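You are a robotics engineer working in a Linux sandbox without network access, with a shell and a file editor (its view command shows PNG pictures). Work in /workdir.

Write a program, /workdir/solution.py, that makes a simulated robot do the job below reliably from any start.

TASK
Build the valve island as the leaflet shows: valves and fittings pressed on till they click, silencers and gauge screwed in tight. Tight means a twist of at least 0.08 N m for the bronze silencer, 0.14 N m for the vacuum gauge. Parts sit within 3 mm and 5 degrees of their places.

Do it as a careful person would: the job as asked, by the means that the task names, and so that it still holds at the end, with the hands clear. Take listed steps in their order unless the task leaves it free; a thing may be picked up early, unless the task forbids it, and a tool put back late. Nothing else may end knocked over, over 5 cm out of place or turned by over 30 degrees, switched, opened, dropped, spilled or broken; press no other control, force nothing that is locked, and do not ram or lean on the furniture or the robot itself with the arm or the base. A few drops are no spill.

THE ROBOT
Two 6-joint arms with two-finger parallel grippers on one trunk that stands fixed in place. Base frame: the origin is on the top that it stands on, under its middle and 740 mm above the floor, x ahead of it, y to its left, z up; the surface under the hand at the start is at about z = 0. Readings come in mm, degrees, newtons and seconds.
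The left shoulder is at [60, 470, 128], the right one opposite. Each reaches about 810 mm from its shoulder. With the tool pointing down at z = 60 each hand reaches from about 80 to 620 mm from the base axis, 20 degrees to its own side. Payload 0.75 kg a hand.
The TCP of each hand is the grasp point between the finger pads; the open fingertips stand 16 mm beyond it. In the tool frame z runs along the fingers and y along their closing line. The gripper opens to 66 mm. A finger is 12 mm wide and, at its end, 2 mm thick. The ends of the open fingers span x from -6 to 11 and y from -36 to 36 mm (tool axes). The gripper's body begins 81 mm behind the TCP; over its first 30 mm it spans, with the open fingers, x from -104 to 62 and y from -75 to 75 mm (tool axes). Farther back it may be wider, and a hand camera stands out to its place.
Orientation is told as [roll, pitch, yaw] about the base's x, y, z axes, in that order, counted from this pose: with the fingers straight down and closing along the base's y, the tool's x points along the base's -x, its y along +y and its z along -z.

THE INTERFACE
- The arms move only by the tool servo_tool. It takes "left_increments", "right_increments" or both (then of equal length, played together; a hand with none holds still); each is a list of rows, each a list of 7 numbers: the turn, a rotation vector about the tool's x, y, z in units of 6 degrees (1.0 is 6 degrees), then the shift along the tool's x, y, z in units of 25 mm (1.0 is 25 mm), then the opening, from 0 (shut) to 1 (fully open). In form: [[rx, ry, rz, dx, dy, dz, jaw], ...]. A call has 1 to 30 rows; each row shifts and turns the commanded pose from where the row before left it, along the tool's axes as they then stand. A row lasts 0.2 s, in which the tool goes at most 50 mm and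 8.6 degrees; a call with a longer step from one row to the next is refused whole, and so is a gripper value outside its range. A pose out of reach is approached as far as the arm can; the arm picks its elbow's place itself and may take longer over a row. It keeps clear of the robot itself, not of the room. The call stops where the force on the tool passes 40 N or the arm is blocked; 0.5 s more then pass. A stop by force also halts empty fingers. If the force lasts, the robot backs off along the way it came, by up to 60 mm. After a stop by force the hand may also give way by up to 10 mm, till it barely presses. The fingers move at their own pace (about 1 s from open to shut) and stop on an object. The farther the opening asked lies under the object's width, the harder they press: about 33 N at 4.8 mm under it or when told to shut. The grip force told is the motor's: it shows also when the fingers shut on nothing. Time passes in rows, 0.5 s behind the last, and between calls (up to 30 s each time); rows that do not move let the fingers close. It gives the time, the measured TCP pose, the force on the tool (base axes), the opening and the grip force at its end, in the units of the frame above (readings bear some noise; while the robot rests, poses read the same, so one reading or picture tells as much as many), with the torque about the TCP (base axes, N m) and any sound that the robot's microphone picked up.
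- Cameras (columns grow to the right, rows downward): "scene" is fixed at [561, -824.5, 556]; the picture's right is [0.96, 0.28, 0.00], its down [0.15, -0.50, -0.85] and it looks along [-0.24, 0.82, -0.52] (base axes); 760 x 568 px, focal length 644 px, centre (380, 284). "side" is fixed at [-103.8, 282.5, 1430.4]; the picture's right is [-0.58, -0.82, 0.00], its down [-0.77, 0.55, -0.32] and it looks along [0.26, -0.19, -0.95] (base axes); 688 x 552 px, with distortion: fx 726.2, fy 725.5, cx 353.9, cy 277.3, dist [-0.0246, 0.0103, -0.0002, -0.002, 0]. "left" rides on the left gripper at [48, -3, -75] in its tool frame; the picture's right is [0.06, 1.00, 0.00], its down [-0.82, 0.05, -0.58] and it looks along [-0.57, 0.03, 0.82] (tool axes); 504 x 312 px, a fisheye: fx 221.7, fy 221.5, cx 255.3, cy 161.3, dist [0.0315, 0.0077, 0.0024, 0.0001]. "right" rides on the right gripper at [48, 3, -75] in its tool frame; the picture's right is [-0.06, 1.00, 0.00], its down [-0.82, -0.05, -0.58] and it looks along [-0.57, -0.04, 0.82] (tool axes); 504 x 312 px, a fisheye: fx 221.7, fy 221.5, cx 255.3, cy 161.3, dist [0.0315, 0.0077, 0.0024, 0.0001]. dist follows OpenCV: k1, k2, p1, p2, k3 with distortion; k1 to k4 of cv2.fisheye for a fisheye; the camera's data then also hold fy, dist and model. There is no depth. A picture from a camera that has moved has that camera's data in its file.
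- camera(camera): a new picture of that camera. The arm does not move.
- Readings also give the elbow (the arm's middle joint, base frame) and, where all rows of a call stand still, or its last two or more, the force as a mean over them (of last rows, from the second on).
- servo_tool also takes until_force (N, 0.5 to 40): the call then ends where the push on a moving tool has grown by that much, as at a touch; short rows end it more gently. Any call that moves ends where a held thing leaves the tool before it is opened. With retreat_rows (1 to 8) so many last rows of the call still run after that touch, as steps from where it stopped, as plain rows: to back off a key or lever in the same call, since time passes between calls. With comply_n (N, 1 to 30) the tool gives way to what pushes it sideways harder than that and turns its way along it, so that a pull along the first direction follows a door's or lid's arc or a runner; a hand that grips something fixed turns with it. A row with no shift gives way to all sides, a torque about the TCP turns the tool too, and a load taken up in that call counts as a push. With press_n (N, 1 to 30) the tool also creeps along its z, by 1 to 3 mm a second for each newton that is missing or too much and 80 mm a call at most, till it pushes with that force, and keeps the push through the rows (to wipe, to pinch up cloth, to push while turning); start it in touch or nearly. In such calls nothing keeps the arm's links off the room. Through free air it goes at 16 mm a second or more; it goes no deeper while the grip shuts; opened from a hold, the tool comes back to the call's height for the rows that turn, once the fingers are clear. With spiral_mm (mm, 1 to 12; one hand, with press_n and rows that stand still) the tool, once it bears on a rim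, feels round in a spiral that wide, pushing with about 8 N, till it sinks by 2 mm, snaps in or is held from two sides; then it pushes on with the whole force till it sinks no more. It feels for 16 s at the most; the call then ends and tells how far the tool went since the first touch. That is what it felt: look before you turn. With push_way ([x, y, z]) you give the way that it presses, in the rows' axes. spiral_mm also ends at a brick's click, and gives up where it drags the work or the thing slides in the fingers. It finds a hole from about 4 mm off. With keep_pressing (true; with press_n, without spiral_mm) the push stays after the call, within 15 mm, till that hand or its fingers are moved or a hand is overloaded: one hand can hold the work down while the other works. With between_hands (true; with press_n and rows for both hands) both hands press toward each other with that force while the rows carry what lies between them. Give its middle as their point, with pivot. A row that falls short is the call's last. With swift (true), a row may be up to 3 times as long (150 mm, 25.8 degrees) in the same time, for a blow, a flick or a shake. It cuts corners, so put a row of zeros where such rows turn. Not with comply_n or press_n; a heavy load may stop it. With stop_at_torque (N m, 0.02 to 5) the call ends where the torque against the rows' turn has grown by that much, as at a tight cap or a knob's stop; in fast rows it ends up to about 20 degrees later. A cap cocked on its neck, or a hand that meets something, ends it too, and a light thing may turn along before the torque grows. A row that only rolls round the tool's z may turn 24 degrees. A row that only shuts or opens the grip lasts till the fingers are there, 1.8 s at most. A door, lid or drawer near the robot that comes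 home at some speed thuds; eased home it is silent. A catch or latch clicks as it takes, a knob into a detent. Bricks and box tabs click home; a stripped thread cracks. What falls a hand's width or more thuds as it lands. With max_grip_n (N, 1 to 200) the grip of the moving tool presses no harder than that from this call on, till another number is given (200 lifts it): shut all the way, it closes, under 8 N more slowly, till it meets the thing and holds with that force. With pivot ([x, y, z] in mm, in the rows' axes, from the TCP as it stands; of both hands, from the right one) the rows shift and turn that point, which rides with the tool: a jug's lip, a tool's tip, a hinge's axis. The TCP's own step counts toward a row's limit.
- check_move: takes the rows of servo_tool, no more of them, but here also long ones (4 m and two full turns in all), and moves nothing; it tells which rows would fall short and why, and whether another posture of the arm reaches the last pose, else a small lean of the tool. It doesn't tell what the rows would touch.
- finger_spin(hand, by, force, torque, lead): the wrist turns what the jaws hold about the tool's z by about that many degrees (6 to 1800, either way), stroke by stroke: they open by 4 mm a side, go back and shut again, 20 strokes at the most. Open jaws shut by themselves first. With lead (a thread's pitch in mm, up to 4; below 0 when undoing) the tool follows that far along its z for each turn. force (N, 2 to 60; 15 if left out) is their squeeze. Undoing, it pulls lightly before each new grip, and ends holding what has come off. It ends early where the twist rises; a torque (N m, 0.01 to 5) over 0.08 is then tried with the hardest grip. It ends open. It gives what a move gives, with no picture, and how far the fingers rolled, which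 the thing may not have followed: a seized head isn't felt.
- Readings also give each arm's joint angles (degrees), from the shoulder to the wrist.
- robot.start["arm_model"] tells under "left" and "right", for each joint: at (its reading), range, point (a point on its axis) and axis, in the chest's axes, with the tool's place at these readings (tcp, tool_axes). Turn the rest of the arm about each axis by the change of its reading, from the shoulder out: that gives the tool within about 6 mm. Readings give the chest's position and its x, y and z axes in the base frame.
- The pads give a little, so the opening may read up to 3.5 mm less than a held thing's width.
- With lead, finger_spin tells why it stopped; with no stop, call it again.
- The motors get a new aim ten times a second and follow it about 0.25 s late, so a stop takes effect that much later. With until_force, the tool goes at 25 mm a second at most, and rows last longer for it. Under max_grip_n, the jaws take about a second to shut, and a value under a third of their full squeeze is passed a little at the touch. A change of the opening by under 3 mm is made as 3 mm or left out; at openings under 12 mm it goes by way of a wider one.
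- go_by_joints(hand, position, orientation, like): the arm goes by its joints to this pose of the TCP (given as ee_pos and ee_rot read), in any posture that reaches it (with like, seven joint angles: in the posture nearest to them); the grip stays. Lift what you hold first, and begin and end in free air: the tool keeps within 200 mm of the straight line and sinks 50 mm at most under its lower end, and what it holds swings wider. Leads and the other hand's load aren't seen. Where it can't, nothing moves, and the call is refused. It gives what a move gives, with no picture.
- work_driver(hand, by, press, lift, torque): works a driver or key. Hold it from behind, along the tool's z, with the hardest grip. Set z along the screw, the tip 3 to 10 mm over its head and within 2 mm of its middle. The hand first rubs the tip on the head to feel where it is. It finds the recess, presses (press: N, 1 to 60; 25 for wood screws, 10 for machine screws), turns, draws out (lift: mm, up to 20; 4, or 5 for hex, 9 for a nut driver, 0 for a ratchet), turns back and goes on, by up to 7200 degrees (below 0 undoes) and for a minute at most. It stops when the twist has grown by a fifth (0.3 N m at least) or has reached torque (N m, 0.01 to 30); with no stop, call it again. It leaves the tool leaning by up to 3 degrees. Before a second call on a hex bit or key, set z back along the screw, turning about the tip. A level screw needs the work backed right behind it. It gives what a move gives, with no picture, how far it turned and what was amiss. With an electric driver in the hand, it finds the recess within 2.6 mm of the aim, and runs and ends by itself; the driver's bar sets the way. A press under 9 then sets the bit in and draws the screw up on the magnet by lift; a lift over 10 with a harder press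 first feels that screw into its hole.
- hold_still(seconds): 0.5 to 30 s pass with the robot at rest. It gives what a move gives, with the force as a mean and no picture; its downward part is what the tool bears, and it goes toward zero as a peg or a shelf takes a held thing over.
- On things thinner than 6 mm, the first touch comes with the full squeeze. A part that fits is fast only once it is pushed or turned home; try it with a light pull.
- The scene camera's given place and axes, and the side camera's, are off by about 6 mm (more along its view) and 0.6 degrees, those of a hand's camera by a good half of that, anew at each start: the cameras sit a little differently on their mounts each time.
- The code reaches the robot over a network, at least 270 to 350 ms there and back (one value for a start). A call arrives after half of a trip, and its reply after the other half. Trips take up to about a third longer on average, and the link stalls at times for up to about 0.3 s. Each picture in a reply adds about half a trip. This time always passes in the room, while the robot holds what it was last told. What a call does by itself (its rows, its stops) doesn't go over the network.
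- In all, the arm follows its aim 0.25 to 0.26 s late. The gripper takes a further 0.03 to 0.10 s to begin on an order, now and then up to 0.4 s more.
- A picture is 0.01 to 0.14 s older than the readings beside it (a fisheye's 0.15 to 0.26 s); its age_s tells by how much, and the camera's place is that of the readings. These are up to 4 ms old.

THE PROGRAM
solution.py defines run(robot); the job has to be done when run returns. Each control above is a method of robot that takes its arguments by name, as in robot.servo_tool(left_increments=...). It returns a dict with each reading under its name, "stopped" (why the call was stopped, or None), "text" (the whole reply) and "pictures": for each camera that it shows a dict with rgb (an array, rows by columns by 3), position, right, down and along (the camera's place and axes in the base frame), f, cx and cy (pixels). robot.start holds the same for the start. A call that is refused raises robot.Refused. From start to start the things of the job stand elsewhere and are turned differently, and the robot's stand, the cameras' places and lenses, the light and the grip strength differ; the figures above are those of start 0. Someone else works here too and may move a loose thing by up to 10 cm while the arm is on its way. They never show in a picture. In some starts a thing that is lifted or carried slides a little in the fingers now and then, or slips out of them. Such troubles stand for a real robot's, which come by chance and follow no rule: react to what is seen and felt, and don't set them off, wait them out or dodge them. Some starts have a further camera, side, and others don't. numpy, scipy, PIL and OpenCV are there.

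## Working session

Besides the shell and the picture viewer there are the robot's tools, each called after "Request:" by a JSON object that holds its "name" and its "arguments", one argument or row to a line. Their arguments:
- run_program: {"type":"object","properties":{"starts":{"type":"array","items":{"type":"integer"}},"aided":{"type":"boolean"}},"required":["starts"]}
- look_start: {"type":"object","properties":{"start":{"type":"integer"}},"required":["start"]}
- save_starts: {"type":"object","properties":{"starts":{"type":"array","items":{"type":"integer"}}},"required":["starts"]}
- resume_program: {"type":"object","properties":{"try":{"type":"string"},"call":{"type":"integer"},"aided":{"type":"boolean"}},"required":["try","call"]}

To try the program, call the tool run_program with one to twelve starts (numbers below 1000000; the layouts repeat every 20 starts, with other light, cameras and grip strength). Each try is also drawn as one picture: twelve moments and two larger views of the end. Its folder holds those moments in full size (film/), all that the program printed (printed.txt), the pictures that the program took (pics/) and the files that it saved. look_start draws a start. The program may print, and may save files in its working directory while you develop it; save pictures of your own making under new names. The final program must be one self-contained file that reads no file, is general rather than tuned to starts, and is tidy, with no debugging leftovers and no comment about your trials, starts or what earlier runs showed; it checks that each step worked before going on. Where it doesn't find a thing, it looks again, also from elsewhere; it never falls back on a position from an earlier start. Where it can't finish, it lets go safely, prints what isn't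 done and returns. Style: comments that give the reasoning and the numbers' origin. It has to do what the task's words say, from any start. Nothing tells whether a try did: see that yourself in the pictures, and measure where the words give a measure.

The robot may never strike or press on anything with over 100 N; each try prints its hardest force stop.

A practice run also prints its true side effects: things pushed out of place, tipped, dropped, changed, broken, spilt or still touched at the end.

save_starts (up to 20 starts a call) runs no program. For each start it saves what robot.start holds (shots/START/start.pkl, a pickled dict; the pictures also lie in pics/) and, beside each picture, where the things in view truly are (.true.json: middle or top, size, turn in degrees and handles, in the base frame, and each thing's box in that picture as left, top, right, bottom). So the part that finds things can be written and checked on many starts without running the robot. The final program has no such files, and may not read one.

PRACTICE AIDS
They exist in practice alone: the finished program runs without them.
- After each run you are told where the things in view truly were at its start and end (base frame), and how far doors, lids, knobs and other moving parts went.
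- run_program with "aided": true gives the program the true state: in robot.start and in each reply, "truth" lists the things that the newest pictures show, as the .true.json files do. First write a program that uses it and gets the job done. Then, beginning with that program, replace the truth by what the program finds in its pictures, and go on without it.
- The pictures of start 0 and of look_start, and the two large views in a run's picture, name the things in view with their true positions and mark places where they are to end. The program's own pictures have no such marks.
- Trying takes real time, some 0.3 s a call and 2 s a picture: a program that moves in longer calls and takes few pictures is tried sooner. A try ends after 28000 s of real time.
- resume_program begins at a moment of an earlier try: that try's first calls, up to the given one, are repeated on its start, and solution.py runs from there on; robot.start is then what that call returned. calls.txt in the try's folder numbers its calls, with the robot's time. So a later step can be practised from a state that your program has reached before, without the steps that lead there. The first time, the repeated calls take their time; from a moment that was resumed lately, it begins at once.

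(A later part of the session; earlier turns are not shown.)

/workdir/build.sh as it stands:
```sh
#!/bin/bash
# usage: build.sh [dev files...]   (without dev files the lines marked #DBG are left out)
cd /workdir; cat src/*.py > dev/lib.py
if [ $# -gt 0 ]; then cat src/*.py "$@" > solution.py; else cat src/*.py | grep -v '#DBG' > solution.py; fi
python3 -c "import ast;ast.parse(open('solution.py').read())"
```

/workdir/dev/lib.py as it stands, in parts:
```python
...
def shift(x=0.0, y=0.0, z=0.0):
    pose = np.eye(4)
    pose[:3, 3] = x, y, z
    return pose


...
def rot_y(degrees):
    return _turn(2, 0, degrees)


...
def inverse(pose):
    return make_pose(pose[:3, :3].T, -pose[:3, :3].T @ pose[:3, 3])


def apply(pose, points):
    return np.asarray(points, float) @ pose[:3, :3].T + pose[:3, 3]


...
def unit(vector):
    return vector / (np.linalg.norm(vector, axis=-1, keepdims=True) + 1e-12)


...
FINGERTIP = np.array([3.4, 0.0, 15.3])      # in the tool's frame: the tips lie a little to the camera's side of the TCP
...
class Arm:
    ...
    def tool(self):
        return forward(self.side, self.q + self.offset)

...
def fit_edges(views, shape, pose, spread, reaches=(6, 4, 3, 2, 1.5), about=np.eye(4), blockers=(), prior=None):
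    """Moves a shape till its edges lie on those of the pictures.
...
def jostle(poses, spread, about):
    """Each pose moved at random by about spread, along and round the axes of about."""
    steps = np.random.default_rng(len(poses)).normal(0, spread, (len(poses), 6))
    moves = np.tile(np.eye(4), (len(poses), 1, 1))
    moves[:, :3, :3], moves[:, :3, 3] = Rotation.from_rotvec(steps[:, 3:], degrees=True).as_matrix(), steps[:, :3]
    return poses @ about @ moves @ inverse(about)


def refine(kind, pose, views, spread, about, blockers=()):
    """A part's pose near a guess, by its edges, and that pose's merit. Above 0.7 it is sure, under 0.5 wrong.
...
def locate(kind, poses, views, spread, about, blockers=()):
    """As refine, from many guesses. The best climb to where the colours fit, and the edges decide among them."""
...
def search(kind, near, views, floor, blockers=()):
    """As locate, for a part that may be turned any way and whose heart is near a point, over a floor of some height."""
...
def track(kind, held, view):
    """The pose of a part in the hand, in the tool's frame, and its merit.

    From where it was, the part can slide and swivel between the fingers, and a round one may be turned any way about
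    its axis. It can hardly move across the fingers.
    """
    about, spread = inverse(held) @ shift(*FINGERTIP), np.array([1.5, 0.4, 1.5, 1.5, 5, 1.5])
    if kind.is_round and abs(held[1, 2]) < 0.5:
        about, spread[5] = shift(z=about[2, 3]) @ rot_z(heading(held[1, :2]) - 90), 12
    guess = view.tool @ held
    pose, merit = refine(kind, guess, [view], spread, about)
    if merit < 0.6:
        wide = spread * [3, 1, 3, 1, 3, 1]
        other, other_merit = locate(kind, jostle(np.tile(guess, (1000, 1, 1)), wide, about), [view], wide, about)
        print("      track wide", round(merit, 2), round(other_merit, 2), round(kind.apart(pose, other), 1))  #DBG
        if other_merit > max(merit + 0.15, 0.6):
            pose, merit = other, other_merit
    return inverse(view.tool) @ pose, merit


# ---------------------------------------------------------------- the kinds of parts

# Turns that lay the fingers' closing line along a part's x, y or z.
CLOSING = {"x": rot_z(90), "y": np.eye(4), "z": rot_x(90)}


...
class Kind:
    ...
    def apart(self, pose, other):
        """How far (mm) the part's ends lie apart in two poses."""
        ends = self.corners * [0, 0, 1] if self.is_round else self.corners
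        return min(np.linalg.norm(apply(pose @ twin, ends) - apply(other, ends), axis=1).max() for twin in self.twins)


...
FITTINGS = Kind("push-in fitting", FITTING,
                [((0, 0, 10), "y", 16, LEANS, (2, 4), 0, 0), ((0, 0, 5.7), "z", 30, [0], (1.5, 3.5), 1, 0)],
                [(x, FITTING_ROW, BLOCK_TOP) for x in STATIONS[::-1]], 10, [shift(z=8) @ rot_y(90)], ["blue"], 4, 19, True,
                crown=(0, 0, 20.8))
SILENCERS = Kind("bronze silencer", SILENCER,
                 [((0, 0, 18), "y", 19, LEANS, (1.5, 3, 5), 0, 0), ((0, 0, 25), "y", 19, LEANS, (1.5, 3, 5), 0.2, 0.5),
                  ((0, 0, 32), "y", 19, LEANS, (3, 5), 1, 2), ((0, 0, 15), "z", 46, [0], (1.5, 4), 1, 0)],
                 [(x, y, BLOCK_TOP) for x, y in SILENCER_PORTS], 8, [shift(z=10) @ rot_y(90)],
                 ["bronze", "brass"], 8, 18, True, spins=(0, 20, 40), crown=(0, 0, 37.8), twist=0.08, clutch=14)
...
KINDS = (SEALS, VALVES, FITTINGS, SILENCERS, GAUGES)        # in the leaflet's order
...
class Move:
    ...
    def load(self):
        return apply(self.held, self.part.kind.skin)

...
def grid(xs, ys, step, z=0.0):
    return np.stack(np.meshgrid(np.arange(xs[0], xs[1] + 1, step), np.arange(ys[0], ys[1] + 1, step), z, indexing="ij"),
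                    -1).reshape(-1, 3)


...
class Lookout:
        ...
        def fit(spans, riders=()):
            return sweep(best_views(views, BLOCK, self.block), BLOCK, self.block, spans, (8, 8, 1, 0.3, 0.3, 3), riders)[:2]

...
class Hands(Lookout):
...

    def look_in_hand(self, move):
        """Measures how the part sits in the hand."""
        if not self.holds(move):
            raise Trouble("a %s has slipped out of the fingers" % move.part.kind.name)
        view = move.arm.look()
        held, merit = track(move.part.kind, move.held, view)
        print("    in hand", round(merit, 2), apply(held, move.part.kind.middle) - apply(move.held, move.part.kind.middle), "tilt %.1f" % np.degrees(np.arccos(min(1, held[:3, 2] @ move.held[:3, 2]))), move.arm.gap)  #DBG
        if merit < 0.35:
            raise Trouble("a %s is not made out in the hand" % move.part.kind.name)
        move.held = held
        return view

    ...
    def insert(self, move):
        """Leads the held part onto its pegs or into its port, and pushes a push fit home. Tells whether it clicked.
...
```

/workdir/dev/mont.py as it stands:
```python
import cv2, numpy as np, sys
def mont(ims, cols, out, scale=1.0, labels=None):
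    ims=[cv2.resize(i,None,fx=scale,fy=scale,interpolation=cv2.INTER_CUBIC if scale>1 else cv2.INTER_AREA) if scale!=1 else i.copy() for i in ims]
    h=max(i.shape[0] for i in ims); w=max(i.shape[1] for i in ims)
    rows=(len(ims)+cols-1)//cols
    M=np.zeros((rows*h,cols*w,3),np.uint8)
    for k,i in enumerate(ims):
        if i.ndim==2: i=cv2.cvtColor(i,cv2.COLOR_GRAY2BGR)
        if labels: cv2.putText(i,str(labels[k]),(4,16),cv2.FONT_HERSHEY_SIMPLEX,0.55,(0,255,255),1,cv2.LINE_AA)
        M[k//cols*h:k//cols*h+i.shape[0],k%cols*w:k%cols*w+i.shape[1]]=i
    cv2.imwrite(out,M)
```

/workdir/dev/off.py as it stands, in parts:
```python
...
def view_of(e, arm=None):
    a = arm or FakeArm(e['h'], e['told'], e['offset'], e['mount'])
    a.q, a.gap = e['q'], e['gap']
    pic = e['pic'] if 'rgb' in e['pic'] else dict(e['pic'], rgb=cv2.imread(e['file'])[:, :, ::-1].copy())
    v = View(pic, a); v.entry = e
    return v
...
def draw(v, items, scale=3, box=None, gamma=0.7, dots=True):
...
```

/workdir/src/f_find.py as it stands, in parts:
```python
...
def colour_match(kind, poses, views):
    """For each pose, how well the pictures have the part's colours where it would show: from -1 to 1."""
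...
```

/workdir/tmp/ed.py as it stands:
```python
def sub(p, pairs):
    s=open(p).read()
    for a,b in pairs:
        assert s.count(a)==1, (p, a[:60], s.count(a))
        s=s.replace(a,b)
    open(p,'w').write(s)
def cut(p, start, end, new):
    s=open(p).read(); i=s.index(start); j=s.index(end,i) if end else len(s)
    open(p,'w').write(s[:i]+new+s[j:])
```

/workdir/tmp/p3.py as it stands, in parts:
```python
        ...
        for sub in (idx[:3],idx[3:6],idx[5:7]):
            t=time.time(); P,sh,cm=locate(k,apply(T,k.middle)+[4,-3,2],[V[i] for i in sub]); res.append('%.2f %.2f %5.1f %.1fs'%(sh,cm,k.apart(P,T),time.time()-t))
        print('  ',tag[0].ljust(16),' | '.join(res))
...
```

View /workdir/tmp/a.png

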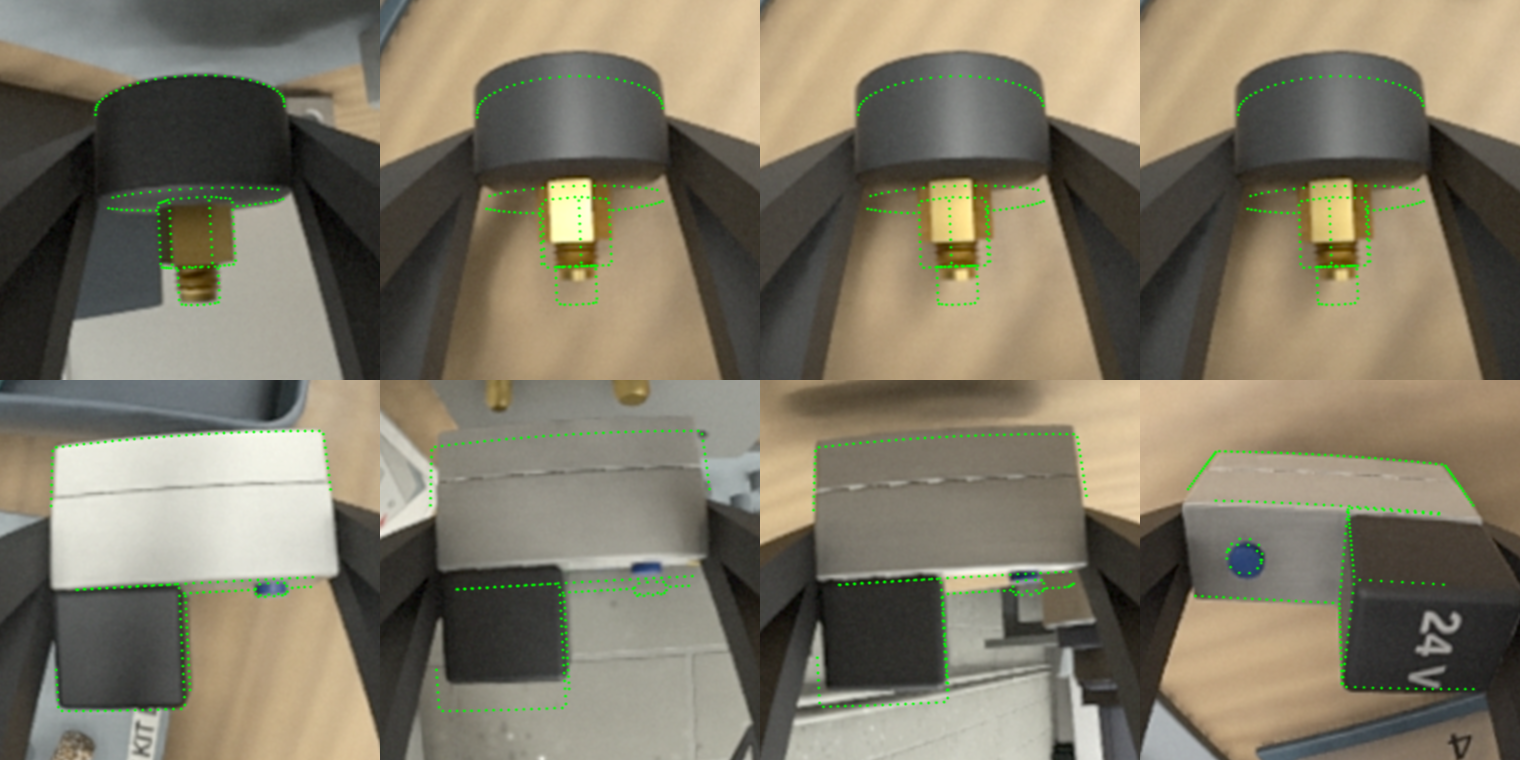

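```bash
cd /workdir; python - <<'E'
import sys; sys.path.insert(0,'tmp')
from ed import *
s=open('src/f_find.py').read()
a=s.index("    guess = view.tool @ held\n    pose, merit = refine(kind, guess, [view], spread, about)")
s=s[:a]+'''    guess = view.tool @ held
    pose, merit = refine(kind, guess, [view], spread, about)
    if merit < 0.85:
        # Edges are caught from 2 mm off, so slides are tried in steps of 3 mm. The colours catch a wide swivel.
        wide, slides = spread * [3, 1, 3, 1, 3, 1], grid((-9, 9), (-9, 9), 3)
        fits = [fit_edges([view], kind.shape, view.tool @ shift(x, 0, z) @ inverse(view.tool) @ pose, spread, (5, 3), about)
                for x, z, _ in slides if 0 < np.hypot(x, z) < 10]
        fits = [refine(kind, fit[0], [view], spread, about) for fit in sorted(fits, key=lambda fit: -fit[1])[:4]]
        if max(merit, *(fit[1] for fit in fits)) < 0.7:
            fits.append(locate(kind, jostle(np.tile(guess, (1000, 1, 1)), wide, about), [view], wide, about))
        other, other_merit = max(fits, key=lambda fit: fit[1])
        other_merit > merit + 0.1 and print("      track wide", round(merit, 2), round(other_merit, 2), round(kind.apart(pose, other), 1))  #DBG
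        if other_merit > max(merit + 0.1, 0.6):
            pose, merit = other, other_merit
    return inverse(view.tool) @ pose, merit
'''
open('src/f_find.py','w').write(s)
E
./build.sh dev/dbg.py; cat > tmp/trk.py <<'E'
import sys; sys.path.insert(0,'dev')
from off import *
import lib
K={k.name:k for k in KINDS}
for d in sys.argv[1:]:
  for run in sorted(glob.glob('runs/%s*'%d)):
    L=load(run.split('/')[1]); c=[e for e in L if e['kind']=='cam' and e['held'] and 'look_in_hand' in e['tag']]
    t0=time.time(); low=[]
    for e in c:
        v=view_of(e); k=K[e['held'][0]]; v.arm.grey=e['grey']
        t=[t for t in e['truth'] if t['name']==k.name]
        if not t: continue
        t=min(t,key=lambda t:np.linalg.norm(np.subtract(t['centre'],v.tool[:3,3])))
        held,merit=track(k,e['held'][1],v); mv=k.apart(held,e['held'][1])
        if mv>2.5 or merit<0.6:
            P=v.tool@held; print('  ',run[5:],e['call'],k.name,'merit %.2f moved %.1f'%(merit,mv),'err',(apply(P,k.middle)-t['centre']).round(1),'prior err',(apply(v.tool@e['held'][1],k.middle)-t['centre']).round(1),'tilt',t.get('tilt',0),np.degrees(np.arccos(P[2,2])).round(1))
    print(run,len(c),'%.0fs'%(time.time()-t0))
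E
python tmp/trk.py 020
```

```text
runs/020_start0 14 6s
      track wide 0.62 0.99 6.8
   020_start21 59 solenoid valve merit 0.99 moved 8.1 err [1.7 1.5 0.2] prior err [ 1.8 -2.7  5.4] tilt 3 3.5
      track wide 0.62 0.91 4.3
   020_start21 65 solenoid valve merit 0.91 moved 7.4 err [2.4 1.4 0.2] prior err [ 5.2 -0.4  3.9] tilt 8 5.2
      track wide 0.22 0.76 6.0
   020_start21 422 vacuum gauge merit 0.76 moved 5.1 err [ 2.1  0.5 -0.6] prior err [-0.4  5.  -1. ] tilt 89 89.5
      track wide 0.32 0.77 6.0
   020_start21 427 vacuum gauge merit 0.77 moved 5.1 err [ 2.6  0.6 -0.5] prior err [ 0.1  5.  -0.7] tilt 89 89.7
      track wide 0.32 0.81 6.0
   020_start21 432 vacuum gauge merit 0.81 moved 5.1 err [ 2.6  1.1 -0.3] prior err [ 0.1  5.5 -0.6] tilt 88 89.4
      track wide 0.74 0.99 1.6
runs/020_start21 23 9s
      track wide 0.79 1.04 3.9
   020_start22 144 bronze silencer merit 1.04 moved 3.1 err [-1.1 -1.  -1.4] prior err [-1.6  0.9  0.9] tilt 92 90.6
      track wide 0.76 0.89 6.3
   020_start22 174 bronze silencer merit 0.89 moved 6.7 err [ 1.3 -1.6 -3.4] prior err [ 3.3 -1.4  2.3] tilt 3 4.1
      track wide 0.84 0.96 5.9
   020_start22 293 bronze silencer merit 0.96 moved 6.2 err [-0.1  4.9 -1.8] prior err [2.3 0.5 0.4] tilt 91 92.2
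runs/020_start22 16 7s
   020_start23 301 bronze silencer merit 1.00 moved 2.6 err [-0.1 -2.5 -2.7] prior err [-0.1 -2.1 -0.5] tilt 91 92.3
runs/020_start23 18 6s
      track wide 0.63 0.76 5.8
   020_start25 201 bronze silencer merit 0.76 moved 5.8 err [ 0.2 -0.8 -4. ] prior err [1.3 0.7 0.8] tilt 3 3.7
runs/020_start25 18 5s
      track wide 0.74 0.85 4.7
   020_start26 150 push-in fitting merit 0.85 moved 4.6 err [ 5.9 -4.3 -2.1] prior err [ 3.  -3.7 -0.5] tilt 0 5.9
      track wide 0.64 0.77 10.8
   020_start26 226 bronze silencer merit 0.77 moved 10.9 err [ 4.1 -3.1 -6.9] prior err [ 3.7 -3.9  1.9] tilt 3 12.0
      track wide 0.75 0.92 8.1
   020_start26 394 bronze silencer merit 0.92 moved 9.3 err [ 1.  -5.4 -4.6] prior err [ 3.7 -1.7 -0.2] tilt 91 82.3
      track wide 0.7 1.19 4.3
   020_start26 505 vacuum gauge merit 1.19 moved 5.4 err [ 0.7 -4.5  0.9] prior err [-1.1 -4.2  1.2] tilt 11 9.8
runs/020_start26 18 11s
   020_start32 229 bronze silencer merit 0.91 moved 2.8 err [ 2.8 -2.2 -0.7] prior err [1.7 0.  0.4] tilt 91 91.2
runs/020_start32 14 10s
   020_start33 80 solenoid valve merit 1.11 moved 2.6 err [ 1.9  2.2 -0.9] prior err [2.3 2.3 0. ] tilt 90 91.8
   020_start33 83 solenoid valve merit 1.03 moved 3.1 err [1.2 2.3 1. ] prior err [1.6 3.2 0.8] tilt 1 2.0
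runs/020_start33 14 4s
   020_start34 59 solenoid valve merit 1.12 moved 3.9 err [1.1 0.1 1.2] prior err [ 1.6 -1.9  1.9] tilt 4 3.9
      track wide 0.64 1.08 4.0
   020_start34 409 vacuum gauge merit 1.08 moved 4.3 err [ 1.6 -0.   0.2] prior err [ 1.9 -0.   4.5] tilt 1 1.2
   020_start34 424 vacuum gauge merit 0.97 moved 2.8 err [1.1 0.  0.5] prior err [1.  0.  3.2] tilt 0 1.2
runs/020_start34 17 5s
runs/020_start37 14 3s
      track wide 0.71 0.97 3.4
   020_start4 79 solenoid valve merit 0.97 moved 6.1 err [-2.  -1.9 -1.1] prior err [-1.9 -1.1 -3. ] tilt 9 9.3
   020_start4 82 solenoid valve merit 0.96 moved 3.8 err [-2.1 -2.5 -0.3] prior err [-2.  -3.1  0.9] tilt 5 5.0
      track wide 0.61 0.73 9.5
   020_start4 198 bronze silencer merit 0.73 moved 9.7 err [-1.3 -0.8 -8.4] prior err [-1.  -1.6 -0. ] tilt 3 8.9
runs/020_start4 16 7s
   020_start9 87 solenoid valve merit 0.82 moved 4.2 err [-3.1 -1.6 -2.3] prior err [-3.9 -0.8  0.6] tilt 0 1.9
      track wide 0.65 0.76 6.0
   020_start9 230 bronze silencer merit 0.76 moved 6.2 err [-5.8 -0.7 -4.5] prior err [-4.2  0.7  0.5] tilt 3 4.1
runs/020_start9 18 8s
```

```bash
cd /workdir; sed -i 's/other_merit > merit + 0.1 and print("      track wide"/other_merit > merit + 0.21 and print("      track wide"/; s/if other_merit > max(merit + 0.1, 0.6):/if other_merit > max(merit + 0.21, 0.6):      # wrong fits were up to 0.17 better by chance/' src/f_find.py; ./build.sh dev/dbg.py; cat > tmp/trk2.py <<'E'
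import sys; sys.path.insert(0,'dev')
from off import *
import lib, io, contextlib
K={k.name:k for k in KINDS}; rng=np.random.default_rng(1); R={}
for run in sorted(glob.glob('runs/020*'))[int(sys.argv[1])::2]:
    L=load(run.split('/')[1]); c=[e for e in L if e['kind']=='cam' and e['held'] and 'look_in_hand' in e['tag'] and 'carry' in e['tag']]
    for e in c:
        v=view_of(e); k=K[e['held'][0]]; v.arm.grey=e['grey']
        with contextlib.redirect_stdout(io.StringIO()):
            ref,m0=track(k,e['held'][1],v)
            for _ in range(2):
                a=rng.uniform(0,2*np.pi); s=rng.uniform(3,7); P=shift(*FINGERTIP)@shift(s*np.cos(a),0,s*np.sin(a))@rot_y(rng.normal(0,2))@shift(*-FINGERTIP)@ref
                held,m=track(k,P,v); tip=[0,0,-k.travel*k.is_round]; err=(inverse(ref)@held); d=apply(err,tip)-tip
                R.setdefault(k.name,[]).append((np.hypot(*d[:2]),abs(d[2]),m0,m))
for k,r in R.items():
    r=np.array(r); print(k,len(r),'lat>1.5: %d  axial>2: %d'%((r[:,0]>1.5).sum(),(r[:,1]>2).sum())); print(r[(r[:,0]>1.5)|(r[:,1]>2)].round(2).tolist())
E
python tmp/trk2.py 0 > tmp/o0.txt & python tmp/trk2.py 1 > tmp/o1.txt; wait; cat tmp/o0.txt tmp/o1.txt
```

```text
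valve seal 14 lat>1.5: 5  axial>2: 3
[[2.0, 0.64, 1.26, 0.91], [2.95, 3.72, 1.23, 0.89], [1.53, 1.03, 1.22, 1.26], [2.14, 4.28, 1.28, 1.35], [0.14, 3.26, 1.28, 0.86], [3.35, 1.85, 1.17, 0.89]]
solenoid valve 14 lat>1.5: 0  axial>2: 0
[]
push-in fitting 12 lat>1.5: 4  axial>2: 6
[[10.59, 4.58, 0.89, 0.98], [10.86, 5.21, 0.89, 0.99], [10.97, 4.49, 0.95, 0.97], [0.76, 2.82, 0.95, 0.73], [12.94, 5.16, 0.93, 0.98], [0.42, 2.26, 1.03, 1.02]]
bronze silencer 40 lat>1.5: 12  axial>2: 15
[[24.87, 3.81, 0.62, 0.7], [0.2, 3.87, 0.62, 0.62], [1.64, 2.89, 0.67, 0.6], [3.7, 0.43, 0.79, 0.87], [3.02, 0.24, 0.79, 0.66], [0.62, 7.86, 0.76, 0.92], [0.15, 5.21, 0.76, 0.88], [0.83, 5.23, 0.8, 0.65], [0.37, 2.77, 0.8, 0.67], [1.96, 0.36, 0.63, 0.76], [1.55, 3.76, 0.63, 0.73], [2.68, 0.27, 1.1, 0.89], [5.6, 0.72, 1.1, 1.0], [0.35, 2.39, 0.74, 0.75], [0.05, 2.45, 0.74, 0.77], [1.97, 2.32, 0.67, 0.54], [0.47, 2.12, 0.86, 0.86], [1.62, 0.23, 0.91, 0.99], [2.53, 0.17, 0.91, 0.74], [0.29, 3.64, 0.76, 0.85], [4.08, 0.32, 0.76, 0.81], [0.27, 4.62, 0.61, 0.68], [0.2, 2.94, 0.61, 0.71]]
vacuum gauge 16 lat>1.5: 1  axial>2: 1
[[2.15, 1.24, 1.07, 0.86], [0.09, 2.45, 1.13, 0.9]]
valve seal 18 lat>1.5: 2  axial>2: 2
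[[2.29, 0.98, 1.2, 0.95], [4.54, 2.38, 1.27, 0.91], [0.95, 2.26, 1.41, 1.38]]
solenoid valve 18 lat>1.5: 3  axial>2: 0
[[4.43, 1.96, 0.98, 0.8], [4.25, 0.4, 0.97, 0.65], [5.73, 1.17, 0.96, 0.79]]
push-in fitting 16 lat>1.5: 4  axial>2: 3
[[11.01, 6.25, 0.91, 0.93], [0.29, 2.61, 0.91, 0.9], [2.14, 0.06, 1.09, 1.02], [2.16, 0.31, 0.74, 0.66], [11.06, 4.49, 0.95, 1.04]]
bronze silencer 38 lat>1.5: 7  axial>2: 10
[[1.85, 2.67, 0.67, 0.81], [1.64, 2.73, 0.67, 0.78], [1.88, 0.17, 0.99, 0.89], [0.16, 5.21, 0.77, 0.7], [0.53, 5.48, 0.69, 0.6], [1.3, 3.76, 0.69, 0.6], [2.47, 5.14, 0.64, 0.76], [2.08, 6.77, 0.64, 0.59], [0.27, 4.69, 0.83, 0.88], [1.65, 0.57, 1.1, 0.85], [1.36, 2.01, 0.65, 0.66], [2.71, 6.12, 0.65, 0.74]]
vacuum gauge 18 lat>1.5: 3  axial>2: 2
[[6.22, 5.21, 0.81, 0.49], [2.28, 0.43, 0.93, 1.13], [2.26, 0.51, 0.93, 1.15], [0.37, 2.69, 1.09, 0.91]]
```

```bash
cd /workdir; cat > tmp/v.py <<'E'
import sys; sys.path.insert(0,'dev')
from off import *
K={k.name:k for k in KINDS}; ims=[]
for run in sorted(glob.glob('runs/020*')):
    L=load(run.split('/')[1]); c=[e for e in L if e['kind']=='cam' and e['held'] and 'look_in_hand' in e['tag'] and 'carry' in e['tag'] and 'insert' in e['tag']]
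    for e in c:
        k=K[e['held'][0]]
        if k is SILENCERS and len(ims)<12 or k is FITTINGS and len(ims)>=12 and len(ims)<18:
            v=view_of(e); v.arm.grey=e['grey']; ref,m=track(k,e['held'][1],v)
            im=draw(v,[(k.shape,v.tool@ref)],3,85); cv2.putText(im,'%.2f %.2f'%(m,colour_match(k,(v.tool@ref)[None],[v])[0]),(3,15),0,0.5,(0,0,255),1); ims.append(im)
cv2.imwrite('tmp/a.png',np.vstack([np.hstack(ims[i:i+6]) for i in (0,6,12)]))
E
python tmp/v.py; sed -n '1,/^def refine/p' src/f_find.py
```

```text
# ---------------------------------------------------------------- finding things by colour and outline

# Each material's mean and spread, measured against the trays' grey so that a camera's cast and gain drop out:
# warmth (blue to orange), tint (red to green), brightness (all as logarithms) and speckle.
COLOURS = {
    "tray": ((0.00, 0.00, 0.0, 0.09), (0.025, 0.015, 0.35, 0.06)),
    "wood": ((0.40, 0.00, 0.0, 0.10), (0.06, 0.02, 0.35, 0.06)),
    "white": ((0.11, -0.015, 0.2, 0.11), (0.04, 0.015, 0.5, 0.07)),
    "black": ((0.08, -0.015, -1.1, 0.14), (0.09, 0.04, 0.35, 0.08)),
    "bronze": ((0.32, -0.015, -0.3, 0.32), (0.08, 0.025, 0.4, 0.05)),
    "brass": ((0.71, 0.20, -0.5, 0.24), (0.15, 0.07, 0.45, 0.12)),
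    "seal": ((0.95, -0.36, -0.45, 0.12), (0.15, 0.07, 0.3, 0.09)),
    "blue": ((-0.48, -0.12, -0.9, 0.23), (0.14, 0.06, 0.45, 0.09)),
    "tote": ((-0.13, 0.00, -0.9, 0.10), (0.06, 0.03, 0.45, 0.07)),
}
LAYERS = list(COLOURS) + ["metal", "hole"]


def tones(view):
    logs = np.log(view.image + 6)
    grey = np.log(view.rgb.astype(np.float32).mean(2) + 6)
    speckle = cv2.medianBlur(np.abs(cv2.GaussianBlur(grey, (0, 0), 0.7) - cv2.GaussianBlur(grey, (0, 0), 2)), 5)
    mix = np.float32([[0.617, -0.787, 0], [0.170, 1.404, 1], [-0.787, -0.617, 0]])
    return np.dstack([logs @ mix, np.sqrt(speckle)])


def tray_grey(views):
    """The trays' tone in one camera. The bench's wood is the commonest warm tone, and the trays are 0.4 colder."""
    values = np.vstack([tones(view)[::3, ::3][view.free[::3, ::3] > 0] for view in views])
    mode = np.array([0.4, 0.0, 0.0])
    for widths in ((0.12, 0.08, 0.05, 0.04), (0.04, 0.03, 0.02, 0.02)):
        for width in widths:
            weight = np.exp(-0.5 * ((values[:, :2] - mode[:2]) ** 2).sum(1) / width ** 2)
            mode = weight @ values[:, :3] / (weight.sum() + 1e-9)
        found, mode = mode, mode - [0.4, 0, 0]
    return np.r_[found, 0]


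def materials(view):
    """For each of LAYERS a picture of the evidence for it, from -1 to 1; it is 0 where nothing can be seen."""
    if view.layers is None:
        values = tones(view) - np.float32(view.arm.grey)
        odds = np.array([(1 + (((values - np.float32(mean)) / np.float32(spread)) ** 2).sum(2) / 8) ** -6 / np.prod(spread)
                         for mean, spread in COLOURS.values()])
        chances = dict(zip(COLOURS, odds / (odds.sum(0) + 1)))
        # An overexposed pixel has lost its tone, and the sharp edges of black things pass for speckle.
        burnt = np.clip((view.image.max(2) - 236) / 12, 0, 1) * (view.image.min(2) > 205)
        chances = {name: chance * (1 - burnt) + burnt * (name == "white") for name, chance in chances.items()}
        chances["black"] += 0.7 * chances["bronze"] * np.clip(-0.8 - 2 * values[..., 2], 0, 1)
        # Bare metal mirrors what is round it, so its colour tells little; a hole's tells nothing.
        chances["metal"] = 0.5 + 0.3 * (chances["white"] + chances["bronze"]) - 0.2 * (chances["tray"] + chances["wood"])
        chances["hole"] = np.full_like(chances["metal"], 0.5)
        view.layers = np.array([(2 * cv2.GaussianBlur(chances[name], (0, 0), 0.8) - 1) * view.free for name in LAYERS],
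                               np.float16)
    return view.layers


def colour_match(kind, poses, views):
    """For each pose, how well the pictures have the part's colours where it would show: from -1 to 1."""
    points, normals, layers, areas = kind.patches
    total = np.zeros(len(poses))
    for view in views:
        local = np.float32(inverse(view.camera) @ poses)
        placed = points @ local[:, :3, :3].transpose(0, 2, 1) + local[:, None, :3, 3]
        shown = np.maximum(0, -(unit(placed) * (normals @ local[:, :3, :3].transpose(0, 2, 1))).sum(2)) * areas
        pixels = (view.pixels(placed) + 0.5).astype(int)
        evidence = materials(view)
        total += (shown * evidence[layers, pixels[..., 1].clip(0, evidence.shape[1] - 1),
                                   pixels[..., 0].clip(0, evidence.shape[2] - 1)]).sum(1)
    return total / max(len(views), 1) / (areas.sum() / 4)       # on average a body shows a quarter of its surface's area


def colour_votes(names, radius, points, views, known):
    """For each point the share of some colours within radius of it, on average over the near and steep views.

    Where one of the known bodies shows, a picture has no say.
    """
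    votes, total = np.zeros(len(points)), np.full(len(points), 0.3)
    for view in views:
        sights = points - view.camera[:3, 3]
        distance = np.linalg.norm(sights, axis=1)
        near = np.flatnonzero((distance < 340) & (sights[:, 2] < -0.6 * distance) & (sights @ view.camera[:3, 2] > 0))
        if len(near):
            free = view.free.copy()
            for corners in known:
                view.paint(free, corners, 0)
            pixels = view.project(points[near])
            weight = (200 / distance[near]) ** 2 * sample(free, pixels)
            colour = free * sum(np.float32(materials(view)[LAYERS.index(name)]) + 1 for name in names) / 2
            blur = radius * view.focal[0] / np.percentile(distance[near], 25)
            votes[near] += weight * sample(cv2.GaussianBlur(colour, (0, 0), blur), pixels)
            total[near] += weight
    return votes / total


def jostle(poses, spread, about):
    """Each pose moved at random by about spread, along and round the axes of about."""
    steps = np.random.default_rng(len(poses)).normal(0, spread, (len(poses), 6))
    moves = np.tile(np.eye(4), (len(poses), 1, 1))
    moves[:, :3, :3], moves[:, :3, 3] = Rotation.from_rotvec(steps[:, 3:], degrees=True).as_matrix(), steps[:, :3]
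    return poses @ about @ moves @ inverse(about)


def refine(kind, pose, views, spread, about, blockers=()):
```

View /workdir/tmp/a.png

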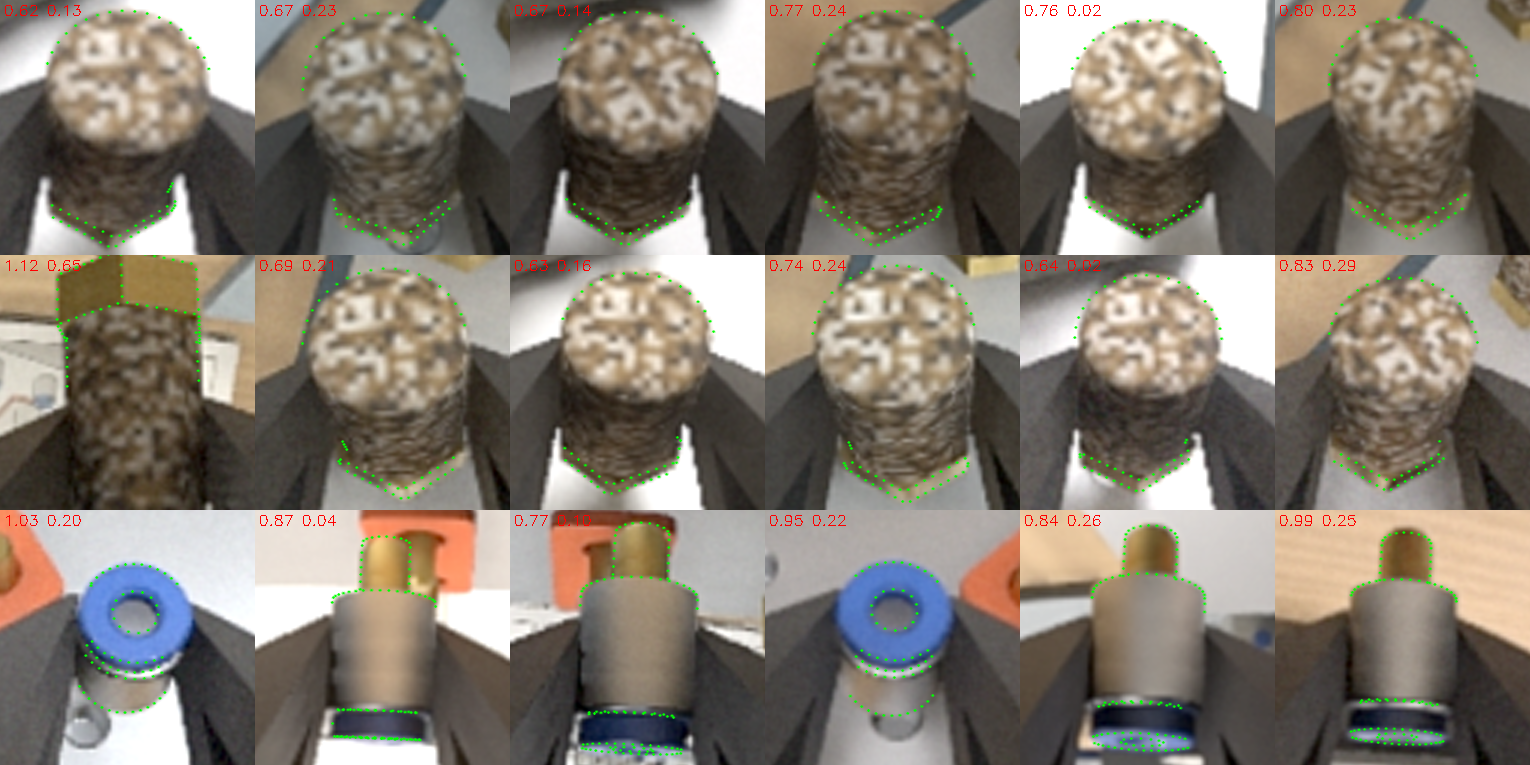

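```bash
cd /workdir; cat > tmp/ins.py <<'E'
import sys,re; sys.path.insert(0,'dev')
from off import *
K={k.name:k for k in KINDS}; rows=[]
for run in sorted(glob.glob('runs/%s*'%sys.argv[1])):
    L=load(run.split('/')[1]); idx=[i for i,e in enumerate(L) if e['kind']=='cam' and e['held'] and e['tag'][:3]==['look_in_hand','carry','insert']]
    for i in idx:
        e=L[i]; k=K[e['held'][0]]; cam=apply(inverse(e['held'][1]),[48,0,-75])-k.middle; ang=np.degrees(np.arccos(unit(cam)[2]))
        seek=None; snap=False; calls=[]
        for f in L[i+1:]:
            if f['kind']=='cam': break
            if f['kind']=='call':
                calls.append(f)
                if 'spiral_mm' in f['args']: m=re.search(r'first touch: \[(.*?)\]',f['reply']['text']); seek=m and m.group(1)
                snap|=bool(f['reply'].get('heard'))
        rows.append((k.name,round(ang),run[9:],seek,snap,round(calls[-1]['reply']['clock']-calls[0]['reply']['clock']) if calls else 0, f['tag'][0] if f['kind']=='cam' else None))
for k in KINDS[1:]:
    print(k.name)
    print('   '+' | '.join('%d %s %s%s %ss%s'%(r[1],r[2][5:],r[3] or '-','*'*r[4],r[5],'' if r[6]=='glance' else ' AGAIN') for r in sorted((r for r in rows if r[0]==k.name),key=lambda r:r[1])))
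E
python tmp/ins.py 020
```

```text
solenoid valve
   13 26 -* 33s | 14 23 -* 33s | 20 4 -* 25s | 25 32 -* 25s | 25 4 - 23s AGAIN | 26 0 -* 24s | 32 21 -* 25s | 33 9 -* 25s | 82 22 -* 25s | 82 25 -* 27s | 82 34 -* 31s | 83 21 - 9s AGAIN | 83 37 -* 32s | 84 33 -* 23s
push-in fitting
   21 0 -* 27s | 21 25 -* 30s | 22 21 -* 32s | 22 22 -* 22s | 22 32 -* 24s | 22 37 -* 27s | 74 4 -* 25s | 76 23 -* 24s | 76 26 -* 28s | 76 9 -* 21s | 77 33 -* 33s | 77 34 -* 26s
bronze silencer
   18 22 - 14s | 18 23 -0.3, -1.1, -3.7 25s | 18 26 - 15s | 18 32 - 18s | 19 0 - 17s | 19 21 0.5, 0.2, -0.7 36s | 19 21 - 24s | 19 25 -0.7, 2.1, -4.6 41s | 19 4 - 17s | 20 0 - 16s | 20 25 - 25s | 20 26 - 15s | 21 22 - 14s | 21 32 - 16s | 21 34 - 23s | 21 9 - 15s | 21 9 -0.8, 1.8, -5.6 42s | 22 34 - 15s | 71 23 - 15s | 71 37 - 16s | 72 33 -0.6, -1.7, -4.8 24s | 75 33 - 24s | 76 4 -2.7, -5.0, -5.0 26s | 86 37 - 16s
vacuum gauge
   17 21 - 15s | 17 22 - 15s | 17 33 - 15s | 17 37 - 16s | 20 0 - 23s | 22 26 -0.9, -0.3, -6.0 32s | 26 25 -0.7, -0.7, 0.0 34s | 26 4 - 16s | 26 9 - 16s | 27 23 -3.4, -3.0, -4.6 29s | 27 34 -0.7, 0.3, -4.4 28s AGAIN | 30 34 - 15s | 43 32 - 15s
```

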